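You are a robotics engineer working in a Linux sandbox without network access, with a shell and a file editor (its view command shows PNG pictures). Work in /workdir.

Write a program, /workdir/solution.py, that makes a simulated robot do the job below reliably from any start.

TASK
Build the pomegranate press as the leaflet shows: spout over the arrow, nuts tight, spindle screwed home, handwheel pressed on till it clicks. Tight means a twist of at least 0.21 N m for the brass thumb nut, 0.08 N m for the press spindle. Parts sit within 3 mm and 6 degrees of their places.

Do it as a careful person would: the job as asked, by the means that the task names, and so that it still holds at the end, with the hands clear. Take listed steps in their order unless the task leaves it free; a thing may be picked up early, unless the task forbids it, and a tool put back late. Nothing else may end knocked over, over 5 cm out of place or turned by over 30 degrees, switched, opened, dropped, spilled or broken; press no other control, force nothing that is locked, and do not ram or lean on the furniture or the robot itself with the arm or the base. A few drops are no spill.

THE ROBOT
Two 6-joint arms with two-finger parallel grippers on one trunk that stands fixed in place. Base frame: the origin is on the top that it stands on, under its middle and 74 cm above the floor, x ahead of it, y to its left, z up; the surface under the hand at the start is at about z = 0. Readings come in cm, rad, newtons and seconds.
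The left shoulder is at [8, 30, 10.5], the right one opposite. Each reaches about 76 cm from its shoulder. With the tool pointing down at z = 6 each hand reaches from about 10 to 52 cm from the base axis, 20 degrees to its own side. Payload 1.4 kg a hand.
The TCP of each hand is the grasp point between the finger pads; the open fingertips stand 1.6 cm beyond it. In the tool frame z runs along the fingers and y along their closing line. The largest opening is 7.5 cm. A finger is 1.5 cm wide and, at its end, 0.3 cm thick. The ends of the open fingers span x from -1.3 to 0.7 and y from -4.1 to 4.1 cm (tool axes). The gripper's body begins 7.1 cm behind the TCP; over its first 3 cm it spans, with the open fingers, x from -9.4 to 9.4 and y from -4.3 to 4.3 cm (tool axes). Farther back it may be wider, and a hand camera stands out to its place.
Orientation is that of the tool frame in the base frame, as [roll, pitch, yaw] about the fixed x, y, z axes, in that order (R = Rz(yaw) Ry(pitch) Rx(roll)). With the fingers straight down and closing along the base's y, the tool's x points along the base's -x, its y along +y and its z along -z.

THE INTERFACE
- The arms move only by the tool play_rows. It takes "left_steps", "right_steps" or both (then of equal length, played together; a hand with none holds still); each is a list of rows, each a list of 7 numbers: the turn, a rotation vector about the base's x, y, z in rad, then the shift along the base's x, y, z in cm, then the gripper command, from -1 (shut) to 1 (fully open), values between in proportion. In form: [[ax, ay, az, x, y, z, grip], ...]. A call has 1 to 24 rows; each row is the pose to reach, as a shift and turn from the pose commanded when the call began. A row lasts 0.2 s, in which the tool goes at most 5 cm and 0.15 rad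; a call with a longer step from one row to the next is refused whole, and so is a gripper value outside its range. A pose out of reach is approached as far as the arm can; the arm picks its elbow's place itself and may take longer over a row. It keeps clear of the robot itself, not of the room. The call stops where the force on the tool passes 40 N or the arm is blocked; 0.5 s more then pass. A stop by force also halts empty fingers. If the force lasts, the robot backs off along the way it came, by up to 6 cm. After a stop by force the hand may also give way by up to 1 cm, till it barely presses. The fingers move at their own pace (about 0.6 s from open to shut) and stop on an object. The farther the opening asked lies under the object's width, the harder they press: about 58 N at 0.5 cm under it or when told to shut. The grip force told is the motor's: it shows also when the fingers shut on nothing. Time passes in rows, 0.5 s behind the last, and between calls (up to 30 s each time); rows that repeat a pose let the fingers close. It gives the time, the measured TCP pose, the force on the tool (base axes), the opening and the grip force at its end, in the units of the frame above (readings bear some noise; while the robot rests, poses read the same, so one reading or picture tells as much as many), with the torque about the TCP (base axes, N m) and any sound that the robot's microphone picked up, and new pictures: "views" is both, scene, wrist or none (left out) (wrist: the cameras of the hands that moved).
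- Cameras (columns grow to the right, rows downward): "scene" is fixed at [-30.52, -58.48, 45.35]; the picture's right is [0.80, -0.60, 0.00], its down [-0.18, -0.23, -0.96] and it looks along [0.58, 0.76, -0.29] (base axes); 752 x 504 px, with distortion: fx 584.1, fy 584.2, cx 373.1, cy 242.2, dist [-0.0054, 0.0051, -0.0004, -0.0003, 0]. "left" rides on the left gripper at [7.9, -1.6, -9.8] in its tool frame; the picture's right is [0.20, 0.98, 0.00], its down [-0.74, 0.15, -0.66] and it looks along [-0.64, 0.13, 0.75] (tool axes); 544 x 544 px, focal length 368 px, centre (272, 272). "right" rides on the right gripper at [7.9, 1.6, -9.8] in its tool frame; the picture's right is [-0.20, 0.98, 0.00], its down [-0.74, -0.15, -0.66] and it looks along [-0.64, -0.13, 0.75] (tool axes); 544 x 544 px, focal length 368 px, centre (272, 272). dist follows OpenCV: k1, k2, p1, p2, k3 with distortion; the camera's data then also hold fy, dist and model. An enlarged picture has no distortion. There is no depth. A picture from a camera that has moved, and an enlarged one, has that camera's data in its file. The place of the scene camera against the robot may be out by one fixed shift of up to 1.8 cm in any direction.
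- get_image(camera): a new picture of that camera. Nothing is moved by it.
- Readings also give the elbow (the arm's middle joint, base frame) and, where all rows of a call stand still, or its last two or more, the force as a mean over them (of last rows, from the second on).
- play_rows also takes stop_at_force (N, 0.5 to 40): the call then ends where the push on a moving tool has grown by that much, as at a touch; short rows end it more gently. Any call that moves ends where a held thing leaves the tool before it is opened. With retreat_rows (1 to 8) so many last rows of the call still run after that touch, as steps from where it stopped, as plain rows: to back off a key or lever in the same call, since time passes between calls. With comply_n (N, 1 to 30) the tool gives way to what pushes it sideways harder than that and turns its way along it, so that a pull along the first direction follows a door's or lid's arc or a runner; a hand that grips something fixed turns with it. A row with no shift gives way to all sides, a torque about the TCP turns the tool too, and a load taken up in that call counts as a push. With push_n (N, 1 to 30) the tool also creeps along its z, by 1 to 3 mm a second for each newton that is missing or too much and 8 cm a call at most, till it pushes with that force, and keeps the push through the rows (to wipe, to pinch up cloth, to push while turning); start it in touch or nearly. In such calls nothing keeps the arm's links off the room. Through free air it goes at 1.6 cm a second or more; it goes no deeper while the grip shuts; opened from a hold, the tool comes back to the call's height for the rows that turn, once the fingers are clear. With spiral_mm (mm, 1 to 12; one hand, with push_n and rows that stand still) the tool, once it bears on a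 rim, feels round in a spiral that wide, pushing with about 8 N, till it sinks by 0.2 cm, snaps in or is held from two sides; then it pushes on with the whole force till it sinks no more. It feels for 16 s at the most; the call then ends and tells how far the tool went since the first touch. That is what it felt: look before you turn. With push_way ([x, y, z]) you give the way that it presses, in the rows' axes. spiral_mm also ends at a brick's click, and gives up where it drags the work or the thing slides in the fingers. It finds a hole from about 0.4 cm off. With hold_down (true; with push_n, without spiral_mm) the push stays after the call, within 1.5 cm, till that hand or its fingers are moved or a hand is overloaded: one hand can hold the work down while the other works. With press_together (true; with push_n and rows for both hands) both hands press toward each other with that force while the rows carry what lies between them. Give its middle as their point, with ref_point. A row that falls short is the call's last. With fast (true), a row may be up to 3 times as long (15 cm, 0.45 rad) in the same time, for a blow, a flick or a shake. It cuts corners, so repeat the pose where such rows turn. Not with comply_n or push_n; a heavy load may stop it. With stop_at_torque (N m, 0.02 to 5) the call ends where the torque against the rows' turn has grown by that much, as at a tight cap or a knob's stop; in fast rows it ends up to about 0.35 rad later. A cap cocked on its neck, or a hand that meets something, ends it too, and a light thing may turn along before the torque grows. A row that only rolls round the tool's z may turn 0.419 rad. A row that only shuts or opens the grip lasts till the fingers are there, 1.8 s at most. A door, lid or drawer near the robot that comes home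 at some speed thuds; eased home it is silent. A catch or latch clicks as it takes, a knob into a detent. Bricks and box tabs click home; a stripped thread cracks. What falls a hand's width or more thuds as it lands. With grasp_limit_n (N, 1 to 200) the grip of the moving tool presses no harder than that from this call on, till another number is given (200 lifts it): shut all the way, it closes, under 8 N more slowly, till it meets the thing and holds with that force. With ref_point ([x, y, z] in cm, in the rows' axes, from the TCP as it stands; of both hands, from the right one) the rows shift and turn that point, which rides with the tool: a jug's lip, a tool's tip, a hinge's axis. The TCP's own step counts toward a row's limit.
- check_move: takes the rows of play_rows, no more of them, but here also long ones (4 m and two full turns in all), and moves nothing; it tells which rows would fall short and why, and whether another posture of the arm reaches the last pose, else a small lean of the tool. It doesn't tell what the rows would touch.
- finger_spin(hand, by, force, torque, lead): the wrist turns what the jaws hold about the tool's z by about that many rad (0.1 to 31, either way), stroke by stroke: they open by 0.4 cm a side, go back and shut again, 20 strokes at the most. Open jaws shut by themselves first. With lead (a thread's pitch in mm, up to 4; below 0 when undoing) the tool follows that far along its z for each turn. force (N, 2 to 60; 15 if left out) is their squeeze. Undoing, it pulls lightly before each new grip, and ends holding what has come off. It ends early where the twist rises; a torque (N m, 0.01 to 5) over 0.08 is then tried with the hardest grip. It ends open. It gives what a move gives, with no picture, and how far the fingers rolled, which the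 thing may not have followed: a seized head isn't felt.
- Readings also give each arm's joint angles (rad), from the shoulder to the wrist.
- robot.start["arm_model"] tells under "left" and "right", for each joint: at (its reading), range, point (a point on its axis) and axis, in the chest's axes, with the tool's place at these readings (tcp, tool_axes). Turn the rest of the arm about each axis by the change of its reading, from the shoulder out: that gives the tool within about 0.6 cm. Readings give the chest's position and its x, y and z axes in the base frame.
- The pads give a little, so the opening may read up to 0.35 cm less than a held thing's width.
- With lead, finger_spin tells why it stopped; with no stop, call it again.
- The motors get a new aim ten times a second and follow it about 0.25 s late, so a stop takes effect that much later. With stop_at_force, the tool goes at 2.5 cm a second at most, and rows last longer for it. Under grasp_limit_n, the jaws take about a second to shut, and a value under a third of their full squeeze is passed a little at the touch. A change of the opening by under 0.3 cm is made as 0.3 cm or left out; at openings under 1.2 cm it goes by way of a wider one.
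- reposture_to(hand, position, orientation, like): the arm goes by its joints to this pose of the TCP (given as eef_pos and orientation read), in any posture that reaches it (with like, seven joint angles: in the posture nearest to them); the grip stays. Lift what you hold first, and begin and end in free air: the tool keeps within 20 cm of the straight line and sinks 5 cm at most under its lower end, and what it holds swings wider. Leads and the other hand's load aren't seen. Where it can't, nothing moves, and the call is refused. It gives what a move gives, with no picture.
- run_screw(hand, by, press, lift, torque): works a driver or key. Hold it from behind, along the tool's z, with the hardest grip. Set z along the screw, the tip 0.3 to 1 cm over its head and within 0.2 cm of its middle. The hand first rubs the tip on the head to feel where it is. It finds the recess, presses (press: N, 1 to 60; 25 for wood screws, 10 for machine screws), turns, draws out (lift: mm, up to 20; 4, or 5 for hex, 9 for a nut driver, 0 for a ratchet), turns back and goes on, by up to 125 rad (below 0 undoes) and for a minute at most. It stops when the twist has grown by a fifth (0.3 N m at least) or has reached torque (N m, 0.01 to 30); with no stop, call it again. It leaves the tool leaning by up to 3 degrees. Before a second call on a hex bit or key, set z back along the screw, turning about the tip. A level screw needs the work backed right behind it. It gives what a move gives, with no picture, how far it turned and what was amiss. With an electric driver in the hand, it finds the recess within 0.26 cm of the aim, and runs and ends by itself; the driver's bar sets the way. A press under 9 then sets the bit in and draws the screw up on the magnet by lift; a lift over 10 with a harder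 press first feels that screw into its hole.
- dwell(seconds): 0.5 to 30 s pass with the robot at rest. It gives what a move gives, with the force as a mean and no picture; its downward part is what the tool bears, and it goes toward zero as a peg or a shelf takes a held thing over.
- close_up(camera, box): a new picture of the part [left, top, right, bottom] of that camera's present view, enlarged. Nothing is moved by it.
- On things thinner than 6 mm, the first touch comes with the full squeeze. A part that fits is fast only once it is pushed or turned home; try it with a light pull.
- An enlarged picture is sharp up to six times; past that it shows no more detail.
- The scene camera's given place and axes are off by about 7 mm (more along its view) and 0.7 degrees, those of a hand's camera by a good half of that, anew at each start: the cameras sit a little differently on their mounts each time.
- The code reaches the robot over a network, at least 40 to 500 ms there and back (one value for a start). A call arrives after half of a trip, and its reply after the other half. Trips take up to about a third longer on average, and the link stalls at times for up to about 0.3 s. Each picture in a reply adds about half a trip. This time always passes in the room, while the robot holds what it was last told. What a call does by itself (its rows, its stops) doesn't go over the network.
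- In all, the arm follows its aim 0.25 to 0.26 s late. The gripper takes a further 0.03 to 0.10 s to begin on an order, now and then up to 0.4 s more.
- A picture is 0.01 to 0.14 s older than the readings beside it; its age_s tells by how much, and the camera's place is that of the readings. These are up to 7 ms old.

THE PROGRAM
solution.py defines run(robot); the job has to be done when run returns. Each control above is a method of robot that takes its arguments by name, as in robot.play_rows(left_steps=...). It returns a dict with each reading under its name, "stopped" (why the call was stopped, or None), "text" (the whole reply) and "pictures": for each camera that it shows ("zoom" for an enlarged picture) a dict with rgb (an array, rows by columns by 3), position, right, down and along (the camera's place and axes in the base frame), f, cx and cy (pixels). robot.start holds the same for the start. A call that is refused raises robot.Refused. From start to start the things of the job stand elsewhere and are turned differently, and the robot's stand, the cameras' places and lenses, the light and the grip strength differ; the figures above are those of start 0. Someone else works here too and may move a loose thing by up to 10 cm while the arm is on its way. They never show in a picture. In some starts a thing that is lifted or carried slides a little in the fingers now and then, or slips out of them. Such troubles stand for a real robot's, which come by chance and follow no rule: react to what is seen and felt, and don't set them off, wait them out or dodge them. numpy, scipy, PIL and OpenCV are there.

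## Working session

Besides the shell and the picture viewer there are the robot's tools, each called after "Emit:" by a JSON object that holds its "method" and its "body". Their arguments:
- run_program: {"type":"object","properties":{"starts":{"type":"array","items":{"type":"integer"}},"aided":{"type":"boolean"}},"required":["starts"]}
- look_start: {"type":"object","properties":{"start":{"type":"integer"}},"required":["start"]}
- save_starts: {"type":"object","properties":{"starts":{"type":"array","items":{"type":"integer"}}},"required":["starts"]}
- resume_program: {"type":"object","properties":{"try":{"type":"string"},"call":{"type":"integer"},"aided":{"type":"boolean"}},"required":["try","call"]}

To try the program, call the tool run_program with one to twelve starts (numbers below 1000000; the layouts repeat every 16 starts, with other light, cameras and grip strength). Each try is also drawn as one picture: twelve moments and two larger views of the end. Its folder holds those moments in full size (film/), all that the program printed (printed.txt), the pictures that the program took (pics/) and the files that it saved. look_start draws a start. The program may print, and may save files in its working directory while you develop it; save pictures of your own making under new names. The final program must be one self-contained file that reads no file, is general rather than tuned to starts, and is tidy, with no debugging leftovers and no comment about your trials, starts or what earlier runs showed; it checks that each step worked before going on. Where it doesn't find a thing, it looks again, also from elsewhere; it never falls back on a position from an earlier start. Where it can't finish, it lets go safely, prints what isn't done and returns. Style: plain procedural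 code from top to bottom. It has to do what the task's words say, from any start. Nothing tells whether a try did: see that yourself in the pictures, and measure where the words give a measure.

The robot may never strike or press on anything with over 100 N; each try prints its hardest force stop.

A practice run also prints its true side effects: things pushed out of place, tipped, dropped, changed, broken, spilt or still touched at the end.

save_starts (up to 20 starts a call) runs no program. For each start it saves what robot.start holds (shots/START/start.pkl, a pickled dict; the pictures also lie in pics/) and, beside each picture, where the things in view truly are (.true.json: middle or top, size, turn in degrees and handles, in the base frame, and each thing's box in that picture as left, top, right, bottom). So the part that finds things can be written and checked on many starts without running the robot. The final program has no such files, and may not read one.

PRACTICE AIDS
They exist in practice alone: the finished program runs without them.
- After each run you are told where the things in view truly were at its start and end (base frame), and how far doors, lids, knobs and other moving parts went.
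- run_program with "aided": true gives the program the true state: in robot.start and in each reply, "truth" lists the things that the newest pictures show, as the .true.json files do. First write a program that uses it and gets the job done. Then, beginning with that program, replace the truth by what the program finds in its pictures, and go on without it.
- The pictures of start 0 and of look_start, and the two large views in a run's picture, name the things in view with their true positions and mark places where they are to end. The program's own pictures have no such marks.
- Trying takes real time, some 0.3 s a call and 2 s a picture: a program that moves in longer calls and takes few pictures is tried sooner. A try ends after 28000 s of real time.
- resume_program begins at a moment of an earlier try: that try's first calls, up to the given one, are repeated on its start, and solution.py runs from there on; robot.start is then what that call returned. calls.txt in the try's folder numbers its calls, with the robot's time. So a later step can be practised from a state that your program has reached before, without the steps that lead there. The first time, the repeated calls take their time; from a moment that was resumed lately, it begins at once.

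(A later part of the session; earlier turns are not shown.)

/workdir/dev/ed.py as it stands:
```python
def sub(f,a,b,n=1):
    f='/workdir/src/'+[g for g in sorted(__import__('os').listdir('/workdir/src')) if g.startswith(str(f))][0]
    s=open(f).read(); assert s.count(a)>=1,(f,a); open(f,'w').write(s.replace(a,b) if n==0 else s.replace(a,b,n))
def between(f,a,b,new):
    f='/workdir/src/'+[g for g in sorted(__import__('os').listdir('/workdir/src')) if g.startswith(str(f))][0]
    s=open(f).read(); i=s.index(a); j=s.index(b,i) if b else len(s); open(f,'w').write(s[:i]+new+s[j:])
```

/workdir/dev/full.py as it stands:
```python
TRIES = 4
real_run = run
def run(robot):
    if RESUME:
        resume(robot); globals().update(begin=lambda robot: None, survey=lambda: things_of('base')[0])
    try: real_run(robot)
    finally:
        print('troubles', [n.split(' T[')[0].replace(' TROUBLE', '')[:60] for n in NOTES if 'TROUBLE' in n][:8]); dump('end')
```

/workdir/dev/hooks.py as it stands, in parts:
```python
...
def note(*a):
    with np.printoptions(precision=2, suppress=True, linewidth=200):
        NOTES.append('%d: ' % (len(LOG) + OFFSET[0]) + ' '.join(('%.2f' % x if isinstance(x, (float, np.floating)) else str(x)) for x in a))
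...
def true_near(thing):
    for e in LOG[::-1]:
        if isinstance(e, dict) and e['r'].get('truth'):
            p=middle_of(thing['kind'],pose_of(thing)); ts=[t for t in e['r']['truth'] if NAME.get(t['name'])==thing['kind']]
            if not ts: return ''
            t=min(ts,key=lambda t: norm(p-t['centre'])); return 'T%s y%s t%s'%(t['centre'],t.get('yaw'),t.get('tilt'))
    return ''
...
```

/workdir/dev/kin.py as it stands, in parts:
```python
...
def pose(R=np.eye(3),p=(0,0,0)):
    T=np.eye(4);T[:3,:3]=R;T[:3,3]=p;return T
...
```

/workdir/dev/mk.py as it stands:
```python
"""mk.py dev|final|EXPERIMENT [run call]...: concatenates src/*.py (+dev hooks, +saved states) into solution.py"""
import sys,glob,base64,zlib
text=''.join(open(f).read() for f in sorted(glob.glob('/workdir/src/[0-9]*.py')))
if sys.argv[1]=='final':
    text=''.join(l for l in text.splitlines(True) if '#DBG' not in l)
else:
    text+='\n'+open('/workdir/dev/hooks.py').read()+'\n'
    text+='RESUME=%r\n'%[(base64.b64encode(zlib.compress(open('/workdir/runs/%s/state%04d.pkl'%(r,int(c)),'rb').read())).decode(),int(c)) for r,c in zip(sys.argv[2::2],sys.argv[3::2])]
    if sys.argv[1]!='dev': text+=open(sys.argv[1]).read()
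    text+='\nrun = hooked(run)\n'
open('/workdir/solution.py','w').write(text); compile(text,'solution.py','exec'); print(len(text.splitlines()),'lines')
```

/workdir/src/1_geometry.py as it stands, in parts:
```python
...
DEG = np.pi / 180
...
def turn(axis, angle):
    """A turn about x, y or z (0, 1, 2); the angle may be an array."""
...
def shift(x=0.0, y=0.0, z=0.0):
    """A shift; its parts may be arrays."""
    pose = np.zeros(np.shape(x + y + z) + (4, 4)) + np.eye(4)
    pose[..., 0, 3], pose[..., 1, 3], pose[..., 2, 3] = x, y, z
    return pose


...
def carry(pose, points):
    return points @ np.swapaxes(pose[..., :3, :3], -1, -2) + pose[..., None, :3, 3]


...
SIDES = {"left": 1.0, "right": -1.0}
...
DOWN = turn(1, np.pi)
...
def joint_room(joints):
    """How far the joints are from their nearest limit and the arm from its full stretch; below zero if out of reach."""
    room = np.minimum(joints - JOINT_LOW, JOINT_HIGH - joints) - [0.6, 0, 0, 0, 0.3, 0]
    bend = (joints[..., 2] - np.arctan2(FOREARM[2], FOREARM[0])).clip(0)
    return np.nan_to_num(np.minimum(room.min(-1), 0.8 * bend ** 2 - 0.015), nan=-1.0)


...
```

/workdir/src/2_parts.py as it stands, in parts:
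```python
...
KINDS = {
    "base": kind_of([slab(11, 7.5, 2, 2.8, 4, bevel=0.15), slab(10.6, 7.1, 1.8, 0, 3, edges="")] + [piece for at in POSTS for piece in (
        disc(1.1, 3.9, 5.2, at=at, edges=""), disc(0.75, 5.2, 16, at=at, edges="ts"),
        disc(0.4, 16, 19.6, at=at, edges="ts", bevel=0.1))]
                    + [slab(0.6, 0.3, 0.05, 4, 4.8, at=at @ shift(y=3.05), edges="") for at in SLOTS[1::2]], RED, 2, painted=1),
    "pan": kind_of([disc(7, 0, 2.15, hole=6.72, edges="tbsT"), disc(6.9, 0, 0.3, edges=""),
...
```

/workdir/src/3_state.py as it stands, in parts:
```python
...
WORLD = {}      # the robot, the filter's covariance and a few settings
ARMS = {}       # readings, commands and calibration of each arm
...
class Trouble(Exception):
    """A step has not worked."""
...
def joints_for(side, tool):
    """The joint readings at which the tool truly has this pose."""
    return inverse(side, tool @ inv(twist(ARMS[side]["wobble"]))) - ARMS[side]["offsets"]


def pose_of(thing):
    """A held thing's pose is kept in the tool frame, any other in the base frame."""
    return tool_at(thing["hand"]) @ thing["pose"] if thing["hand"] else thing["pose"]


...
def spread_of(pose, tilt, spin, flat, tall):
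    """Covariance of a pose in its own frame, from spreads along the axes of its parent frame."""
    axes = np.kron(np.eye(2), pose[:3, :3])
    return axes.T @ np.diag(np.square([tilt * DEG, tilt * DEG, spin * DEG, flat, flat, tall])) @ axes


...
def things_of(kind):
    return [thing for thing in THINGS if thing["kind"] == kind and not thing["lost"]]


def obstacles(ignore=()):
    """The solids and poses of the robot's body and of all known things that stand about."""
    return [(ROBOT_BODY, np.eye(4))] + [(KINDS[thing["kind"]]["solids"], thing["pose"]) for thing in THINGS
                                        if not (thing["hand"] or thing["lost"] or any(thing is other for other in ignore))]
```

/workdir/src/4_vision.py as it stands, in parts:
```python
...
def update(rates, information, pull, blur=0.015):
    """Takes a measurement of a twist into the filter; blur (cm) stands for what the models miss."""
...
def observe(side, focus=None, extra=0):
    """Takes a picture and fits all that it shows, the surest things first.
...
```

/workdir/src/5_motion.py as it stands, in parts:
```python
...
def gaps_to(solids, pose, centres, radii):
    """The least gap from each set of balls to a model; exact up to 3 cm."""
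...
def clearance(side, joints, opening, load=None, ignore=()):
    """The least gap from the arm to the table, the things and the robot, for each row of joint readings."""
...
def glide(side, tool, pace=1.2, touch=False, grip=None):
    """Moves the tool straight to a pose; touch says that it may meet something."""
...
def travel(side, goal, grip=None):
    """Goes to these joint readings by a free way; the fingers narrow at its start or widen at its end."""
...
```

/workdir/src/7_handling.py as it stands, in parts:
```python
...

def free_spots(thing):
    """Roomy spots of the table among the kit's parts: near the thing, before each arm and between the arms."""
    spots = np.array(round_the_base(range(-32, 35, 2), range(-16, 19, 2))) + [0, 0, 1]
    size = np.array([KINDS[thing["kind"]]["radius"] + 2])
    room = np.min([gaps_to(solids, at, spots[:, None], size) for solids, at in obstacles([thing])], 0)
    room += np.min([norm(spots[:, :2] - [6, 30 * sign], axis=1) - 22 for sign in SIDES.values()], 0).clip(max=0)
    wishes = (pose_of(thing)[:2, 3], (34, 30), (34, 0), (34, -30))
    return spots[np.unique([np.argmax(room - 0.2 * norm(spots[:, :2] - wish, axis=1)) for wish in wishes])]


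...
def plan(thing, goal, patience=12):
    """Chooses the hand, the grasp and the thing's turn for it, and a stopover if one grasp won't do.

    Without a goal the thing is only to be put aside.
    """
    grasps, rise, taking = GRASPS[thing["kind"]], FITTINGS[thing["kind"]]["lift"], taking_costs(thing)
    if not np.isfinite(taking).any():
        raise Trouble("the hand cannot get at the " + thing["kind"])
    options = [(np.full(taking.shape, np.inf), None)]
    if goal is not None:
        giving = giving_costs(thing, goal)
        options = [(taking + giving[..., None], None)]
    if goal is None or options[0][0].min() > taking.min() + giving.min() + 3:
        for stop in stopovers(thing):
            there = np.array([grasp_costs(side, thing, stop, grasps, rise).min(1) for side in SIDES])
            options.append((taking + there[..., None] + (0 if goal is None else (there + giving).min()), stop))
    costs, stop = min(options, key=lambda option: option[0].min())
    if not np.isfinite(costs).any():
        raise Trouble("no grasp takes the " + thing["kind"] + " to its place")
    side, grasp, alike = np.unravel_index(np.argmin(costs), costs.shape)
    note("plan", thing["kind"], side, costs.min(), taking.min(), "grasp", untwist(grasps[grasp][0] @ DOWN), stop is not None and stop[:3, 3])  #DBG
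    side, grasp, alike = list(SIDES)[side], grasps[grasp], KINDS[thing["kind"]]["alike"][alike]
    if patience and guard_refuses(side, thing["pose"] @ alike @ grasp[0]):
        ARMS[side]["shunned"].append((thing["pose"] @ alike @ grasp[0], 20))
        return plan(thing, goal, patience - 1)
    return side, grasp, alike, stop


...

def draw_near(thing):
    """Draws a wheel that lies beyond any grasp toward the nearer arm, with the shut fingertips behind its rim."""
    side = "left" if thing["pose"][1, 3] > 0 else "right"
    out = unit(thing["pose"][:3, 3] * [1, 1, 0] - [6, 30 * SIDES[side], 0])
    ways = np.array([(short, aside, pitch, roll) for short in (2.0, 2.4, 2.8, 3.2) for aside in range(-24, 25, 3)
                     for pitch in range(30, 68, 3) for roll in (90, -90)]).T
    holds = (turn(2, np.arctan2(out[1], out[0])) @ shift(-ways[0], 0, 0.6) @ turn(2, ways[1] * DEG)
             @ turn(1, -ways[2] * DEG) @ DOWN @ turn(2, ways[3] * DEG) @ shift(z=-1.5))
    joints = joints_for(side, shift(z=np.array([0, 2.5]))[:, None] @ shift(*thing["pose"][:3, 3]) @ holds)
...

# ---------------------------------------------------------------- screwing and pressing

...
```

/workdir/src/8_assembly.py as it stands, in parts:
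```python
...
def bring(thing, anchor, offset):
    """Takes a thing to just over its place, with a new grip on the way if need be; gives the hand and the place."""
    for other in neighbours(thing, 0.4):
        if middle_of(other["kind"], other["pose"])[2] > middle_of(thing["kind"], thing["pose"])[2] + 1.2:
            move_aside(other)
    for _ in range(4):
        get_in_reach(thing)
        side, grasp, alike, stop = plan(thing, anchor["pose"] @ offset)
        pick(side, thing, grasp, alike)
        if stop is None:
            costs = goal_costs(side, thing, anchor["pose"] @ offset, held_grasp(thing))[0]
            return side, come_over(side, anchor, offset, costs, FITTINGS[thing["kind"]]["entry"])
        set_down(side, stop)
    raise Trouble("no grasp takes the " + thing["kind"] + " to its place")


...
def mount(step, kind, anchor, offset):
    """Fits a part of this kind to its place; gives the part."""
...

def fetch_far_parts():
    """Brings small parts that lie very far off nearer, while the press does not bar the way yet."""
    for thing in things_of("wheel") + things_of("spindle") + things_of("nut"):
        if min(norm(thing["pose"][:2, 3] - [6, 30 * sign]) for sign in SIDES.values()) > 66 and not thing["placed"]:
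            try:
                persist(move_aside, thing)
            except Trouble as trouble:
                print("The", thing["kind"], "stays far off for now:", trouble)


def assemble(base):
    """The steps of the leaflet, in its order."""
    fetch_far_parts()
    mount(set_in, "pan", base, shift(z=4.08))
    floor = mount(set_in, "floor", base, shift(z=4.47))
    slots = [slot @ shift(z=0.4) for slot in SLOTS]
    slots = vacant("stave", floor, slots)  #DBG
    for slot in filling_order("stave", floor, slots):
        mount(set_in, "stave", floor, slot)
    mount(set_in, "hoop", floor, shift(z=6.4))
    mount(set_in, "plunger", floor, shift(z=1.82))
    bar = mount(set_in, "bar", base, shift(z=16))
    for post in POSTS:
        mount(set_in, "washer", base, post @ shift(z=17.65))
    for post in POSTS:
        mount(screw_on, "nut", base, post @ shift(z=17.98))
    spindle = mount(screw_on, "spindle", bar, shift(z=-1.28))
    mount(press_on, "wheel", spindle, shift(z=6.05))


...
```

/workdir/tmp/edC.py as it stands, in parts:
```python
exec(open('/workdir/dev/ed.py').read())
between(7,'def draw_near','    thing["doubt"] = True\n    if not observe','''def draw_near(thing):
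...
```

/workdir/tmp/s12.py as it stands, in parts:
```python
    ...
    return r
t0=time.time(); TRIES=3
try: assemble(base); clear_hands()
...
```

```bash
cd /workdir; cat > tmp/edD.py <<'E'
exec(open('/workdir/dev/ed.py').read())
between(7,'def draw_near','# ---------------------------------------------------------------- screwing','''def plan_drawing(side, thing):
    """The roomiest way to hook the shut fingertips behind a wheel's rim: the tool from its middle, and the pull."""
    low, high = (2.0, -60, -40, 40, 60), (3.1, 60, 40, 70, 115)
    short, bearing, heading, pitch, roll = WORLD["random"].uniform(low, high, (30000, 5)).T
    roll *= WORLD["random"].choice([-1, 1], len(roll))
    out = turn(2, np.arctan2(thing["pose"][1, 3] - 30 * SIDES[side], thing["pose"][0, 3] - 6) + bearing * DEG)
    holds = (out @ shift(-short, 0, 0.6) @ turn(2, (heading - bearing) * DEG) @ turn(1, -pitch * DEG) @ DOWN
             @ turn(2, roll * DEG) @ shift(z=-1.5))
    pulls, balls, gaps = -9 * out[:, :3, 0], KINDS[thing["kind"]]["balls"], np.full(len(holds), 1.0)
    for part, height in ((0, 0.6), (0, 2), (0.3, 0.6), (0.6, 0.6), (1, 0.6)):
        joints = joints_for(side, shift(*(thing["pose"][:3, 3] + part * pulls + [0, 0, height]).T) @ holds)
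        gaps[joint_room(joints) < 0.02] = -np.inf
        open_ = np.flatnonzero(gaps > -0.5)
        if not len(open_):
            raise Trouble("the hand cannot get at the " + thing["kind"])
        centres = carry(thing["pose"], balls[:, :3]) + part * pulls[open_, None]
        gaps[open_] = np.min([gaps[open_], clearance(side, joints[open_], 0.0, None, [thing])]
                             + [gaps_to(solids, at, centres, balls[:, 3]) for solids, at in obstacles([thing])], 0)
    best = np.argmax(gaps - 0.25 * short - 0.003 * np.abs(bearing))
    note("draw plan", *(a[best] for a in (short, bearing, heading, pitch, roll, gaps)))  #DBG
    return holds[best], shift(*pulls[best])


def draw_near(thing):
    """Draws a wheel that lies beyond any grasp toward the nearer arm."""
    side = "left" if thing["pose"][1, 3] > 0 else "right"
    hold, pull = plan_drawing(side, thing)
    travel(side, joints_for(side, pull @ shift(*thing["pose"][:3, 3] + [0, 0, 3]) @ hold), 0)
    if not observe(side, thing, spread_of(thing["pose"], 0.3, 3, 0.2, 0.02))["there"]:
        raise Trouble("the " + thing["kind"] + " is not where it was")
    for _ in range(2):
        glide(side, shift(*thing["pose"][:3, 3] + [0, 0, 1.6]) @ hold, 0.7)
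        observe(side, thing)
    tool = shift(*thing["pose"][:3, 3] - [0, 0, 0.5]) @ hold
    note("draw", tool[:3, 3], pull[:3, 3], ARMS[side]["joints"], true_near(thing))  #DBG
    glide(side, tool, 0.5, touch=True)
    glide(side, pull @ tool, 0.6, touch=True)
    glide(side, shift(z=5) @ pull @ tool, touch=True)
    thing.update(pose=pull @ thing["pose"], lost=True)


''')
sub(8,'''    fetch_far_parts()
    mount(set_in, "pan"''','''    mount(set_in, "pan"''')
sub(8,'''    slots = [slot''','''    fetch_far_parts()
    slots = [slot''')
sub(8,'''Brings small parts that lie very far off nearer, while the press does not bar the way yet."""
    for thing in things_of("wheel") + things_of("spindle") + things_of("nut"):''','''Brings parts that lie very far off nearer, while the basket does not bar the way yet."""
    for thing in things_of("plunger") + things_of("wheel") + things_of("spindle") + things_of("nut"):''')
sub(8,'> 66 and','> 62.5 and')
E
python tmp/edD.py; python dev/mk.py dev/full.py; export OMP_NUM_THREADS=1; timeout 400 python tmp/s12.py 021_start24 -1.5 | cut -c1-220 | grep -v "plan stave"
```

```text
2188 lines
90: plan pan 0 1.44 0.55 grasp [-0.   -0.   -2.09  6.18 -3.02  2.1 ] False
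99: route care 0.85
106: plan floor 0 2.82 1.49 grasp [ 0.   -0.35  0.   -0.69  4.5   2.17] False
121: plan plunger 0 2.99 1.74 grasp [ 0.   -1.05  0.   -0.39  0.    6.12] [45.21 28.35  0.  ]
135: draw plan 2.52 14.58 -34.45 64.27 64.92 -0.40
139: draw [55.87 83.21  0.78] [-4.32 -7.9  -0.  ] [-0.91  1.34  0.51  0.37  0.97 -1.47] 
142: draw plan 2.00 0.83 -21.66 59.39 -80.17 -0.52
146: draw [51.5  75.87  0.89] [-6.29 -6.44 -0.  ] [-0.98  1.    1.15  0.11  1.1   1.09] 
149: plan wheel 0 2.66 1.35 grasp [ 0.   -0.7   0.   -0.62  0.    2.34] [42.   74.41  0.  ]
314: plan hoop 0 2.33 0.90 grasp [ 0.27 -0.    3.13  0.61  4.78  1.8 ] False
329: plan plunger 0 1.30 0.60 grasp [ 0.   -0.35  0.   -0.35  0.    5.39] False
345: plan bar 0 4.52 1.80 grasp [0.   0.7  0.   2.52 0.   1.69] False
361: plan washer 0 3.49 0.92 grasp [0.   0.7  0.   0.78 0.   1.04] False
379: plan washer 0 3.50 0.90 grasp [ 0.   -0.52  0.   -0.59  0.    1.17] False
395: plan nut 0 1.99 0.97 grasp [0.   0.7  0.   0.26 0.   1.92] False
412: turning 0 [ 0.   -0.7   0.   -0.52  0.    1.7 ] 4.00
436: plan nut 0 3.12 0.85 grasp [ 0.   -0.52  0.   -0.52  0.    2.09] False
451: turning 0 [ 0.   -0.7   0.   -0.52  0.    1.7 ] 4.00
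474: plan spindle 0 6.43 2.13 grasp [-0.   -1.75 -0.   -0.46  0.    4.92] [33.28 36.02  0.56]
487: plan spindle 0 2.30 1.14 grasp [0.   0.87 0.   0.25 0.   5.67] False
504: turning 0 [ 0.   -0.7   0.   -0.47  0.    5.45] 4.00
528: plan wheel 0 3.12 1.27 grasp [ 0.   -0.52  0.   -0.51  0.    2.44] False
96.01880645751953 3300
```

```bash
cd /workdir; cat > tmp/edE.py <<'E'
exec(open('/workdir/dev/ed.py').read())
between(7,'def plan_drawing','def draw_near','''def plan_drawing(side, thing):
    """The roomiest way to hook the shut fingertips behind a wheel's rim: the tool from its middle, and the pull."""
    low, high = (2.0, 4, -70, -40, 35, 60), (3.1, 9, 70, 40, 70, 115)
    short, length, bearing, heading, pitch, roll = WORLD["random"].uniform(low, high, (60000, 6)).T
    roll *= WORLD["random"].choice([-1, 1], len(roll))
    out = turn(2, np.arctan2(thing["pose"][1, 3] - 30 * SIDES[side], thing["pose"][0, 3] - 6) + bearing * DEG)
    holds = (out @ shift(-short, 0, 0.6) @ turn(2, (heading - bearing) * DEG) @ turn(1, -pitch * DEG) @ DOWN
             @ turn(2, roll * DEG) @ shift(z=-1.5))
    pulls, balls = -length[:, None] * out[:, :3, 0], KINDS[thing["kind"]]["balls"]
    left, gaps = np.arange(len(holds)), np.ones(len(holds))
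    for part, height in ((0, 0.6), (1, 0.6), (0.5, 0.6), (0, 2), (1, 3)):
        joints = joints_for(side, shift(*(thing["pose"][:3, 3] + part * pulls[left] + [0, 0, height]).T) @ holds[left])
        left, joints = left[joint_room(joints) > 0.02][:4000], joints[joint_room(joints) > 0.02][:4000]
        if len(left):
            centres = carry(thing["pose"], balls[:, :3]) + part * pulls[left, None]
            gaps[left] = np.min([gaps[left], clearance(side, joints, 0.0, None, [thing])] + [
                gaps_to(solids, at, centres, balls[:, 3]) - 0.5 for solids, at in obstacles([thing])], 0)
            left = left[gaps[left] > -0.5]
    if not len(left):
        raise Trouble("the hand cannot get at the " + thing["kind"])
    best = left[np.argmax((gaps - 0.25 * short + 0.04 * length * np.cos(bearing * DEG))[left])]
    note("draw plan", len(left), *(a[best] for a in (short, length, bearing, heading, pitch, roll, gaps)))  #DBG
    return holds[best], shift(*pulls[best])


''')
sub(8,'''    for _ in range(2):
        if thing["kind"] == "wheel"''','''    for _ in range(4):
        if thing["kind"] == "wheel"''')
E
python tmp/edE.py; python dev/mk.py dev/full.py; export OMP_NUM_THREADS=1; sed 's/^t0=time.time(); TRIES=3/t0=time.time(); TRIES=3\ndef filling_order(*a): raise Trouble("enough")/' tmp/s12.py > tmp/s17.py; timeout 400 python tmp/s17.py 021_start24 -1.5 | cut -c1-220 | tail -12
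```

```text
2190 lines
Trouble: enough

90: plan pan 0 1.44 0.55 grasp [-0.   -0.   -2.09  6.18 -3.02  2.1 ] False
99: route care 0.85
106: plan floor 0 2.82 1.49 grasp [ 0.   -0.35  0.   -0.69  4.5   2.17] False
121: plan plunger 0 2.99 1.74 grasp [ 0.   -1.05  0.   -0.39  0.    6.12] [45.21 28.35  0.  ]
135: draw plan 10 2.79 7.20 12.64 -33.24 63.92 66.44 -0.26
140: draw [55.67 83.    0.78] [-3.67 -6.2  -0.  ] [-0.91  1.28  0.62  0.31  0.99 -1.49] 
143: draw plan 168 2.20 6.16 -49.94 -35.28 46.19 75.75 0.78
146: draw [51.48 79.5   1.16] [-6.14  0.48 -0.  ] [-0.91  1.14  0.69  0.74  1.08 -1.86] 
149: plan wheel 0 3.79 1.86 grasp [ 0.   -0.87  0.   -0.71  0.    2.22] [46.13 82.34  0.  ]
24.821742296218872 513
```

```bash
cd /workdir; cat > tmp/edF.py <<'E'
exec(open('/workdir/dev/ed.py').read())
between(7,'def plan_drawing','def draw_near','''def drawing_room(side, thing, ways):
    """For ways to draw a wheel by its rim: the tool poses from its middle, the pulls, and the least gaps on the way."""
    short, length, bearing, heading, pitch, roll = ways.T
    out = turn(2, np.arctan2(thing["pose"][1, 3] - 30 * SIDES[side], thing["pose"][0, 3] - 6) + bearing * DEG)
    holds = (out @ shift(-short, 0, 0.6) @ turn(2, (heading - bearing) * DEG) @ turn(1, -pitch * DEG) @ DOWN
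             @ turn(2, roll * DEG) @ shift(z=-1.5))
    pulls, balls, gaps = -length[:, None] * out[:, :3, 0], KINDS[thing["kind"]]["balls"], np.ones(len(ways))
    for part, height in ((0, 0.6), (1, 0.6), (0.5, 0.6), (0, 2), (1, 3)):
        joints = joints_for(side, shift(*(thing["pose"][:3, 3] + part * pulls + [0, 0, height]).T) @ holds)
        gaps[(joint_room(joints) < 0.02) | (gaps < -2.5)] = -np.inf
        left = np.isfinite(gaps)
        if left.any():
            centres = carry(thing["pose"], balls[:, :3]) + part * pulls[left, None]
            gaps[left] = np.min([gaps[left], clearance(side, joints[left], 0.0, None, [thing])] + [
                gaps_to(solids, at, centres, balls[:, 3]) - 0.3 for solids, at in obstacles([thing])], 0)
    return holds, pulls, gaps


def plan_drawing(side, thing):
    """Narrows down on the roomiest way to draw a wheel nearer."""
    low, high, random = np.array([2.0, 4, -70, -40, 35, -115]), np.array([3.1, 9, 70, 40, 70, 115]), WORLD["random"]
    ways = random.uniform(low, high, (8000, 6))
    for spread in (0.08, 0.05, 0.03, 0.02, 0):
        holds, pulls, gaps = drawing_room(side, thing, ways)
        best = np.argsort(0.3 * ways[:, 0] - 0.04 * ways[:, 1] * np.cos(ways[:, 2] * DEG) - gaps)[:40]
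        ways = (ways[best].repeat(20, 0) + random.normal(0, spread * (high - low), (800, 6))).clip(low, high)
    note("draw plan", ways[0], gaps[best[0]])  #DBG
    if gaps[best[0]] < -0.5:
        raise Trouble("the hand cannot get at the " + thing["kind"])
    return holds[best[0]], shift(*pulls[best[0]])


''')
sub(7,'(0 if goal is None else (there + giving).min())','((reach_to(stop) / 42) ** 4 if goal is None else (there + giving).min())')
sub(7,'''def free_spots(''','''def reach_to(pose):
    """How far a pose is from the nearer shoulder."""
    return min(norm(pose[:2, 3] - [6, 30 * sign]) for sign in SIDES.values())


def free_spots(''')
sub(8,'min(norm(thing["pose"][:2, 3] - [6, 30 * sign]) for sign in SIDES.values()) > 62.5','reach_to(thing["pose"]) > 62.5')
sub(7,'np.min([norm(spots[:, :2] - [6, 30 * sign], axis=1) - 22','np.min([norm(spots[:, :2] - [6, 30 * sign], axis=1) - 22')
E
python tmp/edF.py; python dev/mk.py dev/full.py; export OMP_NUM_THREADS=1; timeout 400 python tmp/s17.py 021_start24 -1.5 | cut -c1-220 | tail -9
```

```text
2202 lines
99: route care 0.85
106: plan floor 0 2.82 1.49 grasp [ 0.   -0.35  0.   -0.69  4.5   2.17] False
121: plan plunger 0 3.75 1.74 grasp [ 0.   -1.05  0.   -0.39  0.    6.12] [45.21 28.35  0.  ]
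135: draw plan [  3.04   5.75  -8.16 -29.61  60.38  62.72] 0.09
139: draw [54.78 83.43  0.87] [-4.5  -3.59 -0.  ] [-0.91  1.32  0.5   0.44  1.07 -1.42] 
142: draw plan [  2.     4.52 -18.89 -29.59  45.37  83.82] 1.00
145: draw [51.13 80.84  1.18] [-3.97 -2.16 -0.  ] [-0.9   1.13  0.72  0.67  1.18 -1.89] 
148: plan wheel 0 10.00 1.99 grasp [ 0.   -0.87  0.   -0.71  0.    2.22] [46.13 82.34  0.  ]
33.376320123672485 501
```

```bash
cd /workdir; python - <<'E'
exec(open('/workdir/dev/ed.py').read())
sub(8,'for thing in things_of("plunger") + things_of("wheel") + things_of("spindle") + things_of("nut"):','for thing in (things_of("plunger") + things_of("wheel") + things_of("spindle") + things_of("nut")) * 2:')
E
export OMP_NUM_THREADS=1; timeout 400 python tmp/s12.py 021_start24 -1.5 | cut -c1-220 | grep -E "wheel|TROUBLE|Error"; sed -i 's/^TRIES = 4/TRIES = 6/' dev/full.py; python dev/mk.py dev/full.py
```

```text
148: plan wheel 0 10.00 1.99 grasp [ 0.   -0.87  0.   -0.71  0.    2.22] [46.13 82.34  0.  ]
161: plan wheel 0 9.94 1.93 grasp [ 0.   -0.87  0.   -0.71  0.    2.22] [46.13 82.34  0.  ]
540: plan wheel 0 5.67 2.52 grasp [ 0.   -0.87  0.   -0.71  0.    2.22] False
2202 lines
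```

```bash
cd /workdir; python - <<'E'
exec(open('/workdir/dev/ed.py').read())
sub(8,'for thing in (things_of("plunger") + things_of("wheel") + things_of("spindle") + things_of("nut")) * 2:','for thing in things_of("plunger") + things_of("wheel") + things_of("spindle") + things_of("nut"):')
sub(7,'wishes = (pose_of(thing)[:2, 3], (34, 30),','wishes = (pose_of(thing)[:2, 3], pose_of(thing)[:2, 3] - [16, 0], (34, 30),')
E
export OMP_NUM_THREADS=1; timeout 400 python tmp/s12.py 021_start24 -1.5 | cut -c1-220 | grep -E "wheel|plunger|TROUBLE|Error"; python dev/mk.py dev/full.py
```

```text
121: plan plunger 0 3.75 1.74 grasp [ 0.   -1.05  0.   -0.39  0.    6.12] [45.21 28.35  0.  ]
148: plan wheel 0 7.20 1.99 grasp [ 0.   -0.87  0.   -0.71  0.    2.22] [34.1  80.55  0.  ]
328: plan plunger 0 1.30 0.60 grasp [ 0.   -0.35  0.   -0.35  0.    5.39] False
527: plan wheel 0 2.72 1.32 grasp [0.   0.7  0.   0.47 0.   2.46] False
2202 lines
```

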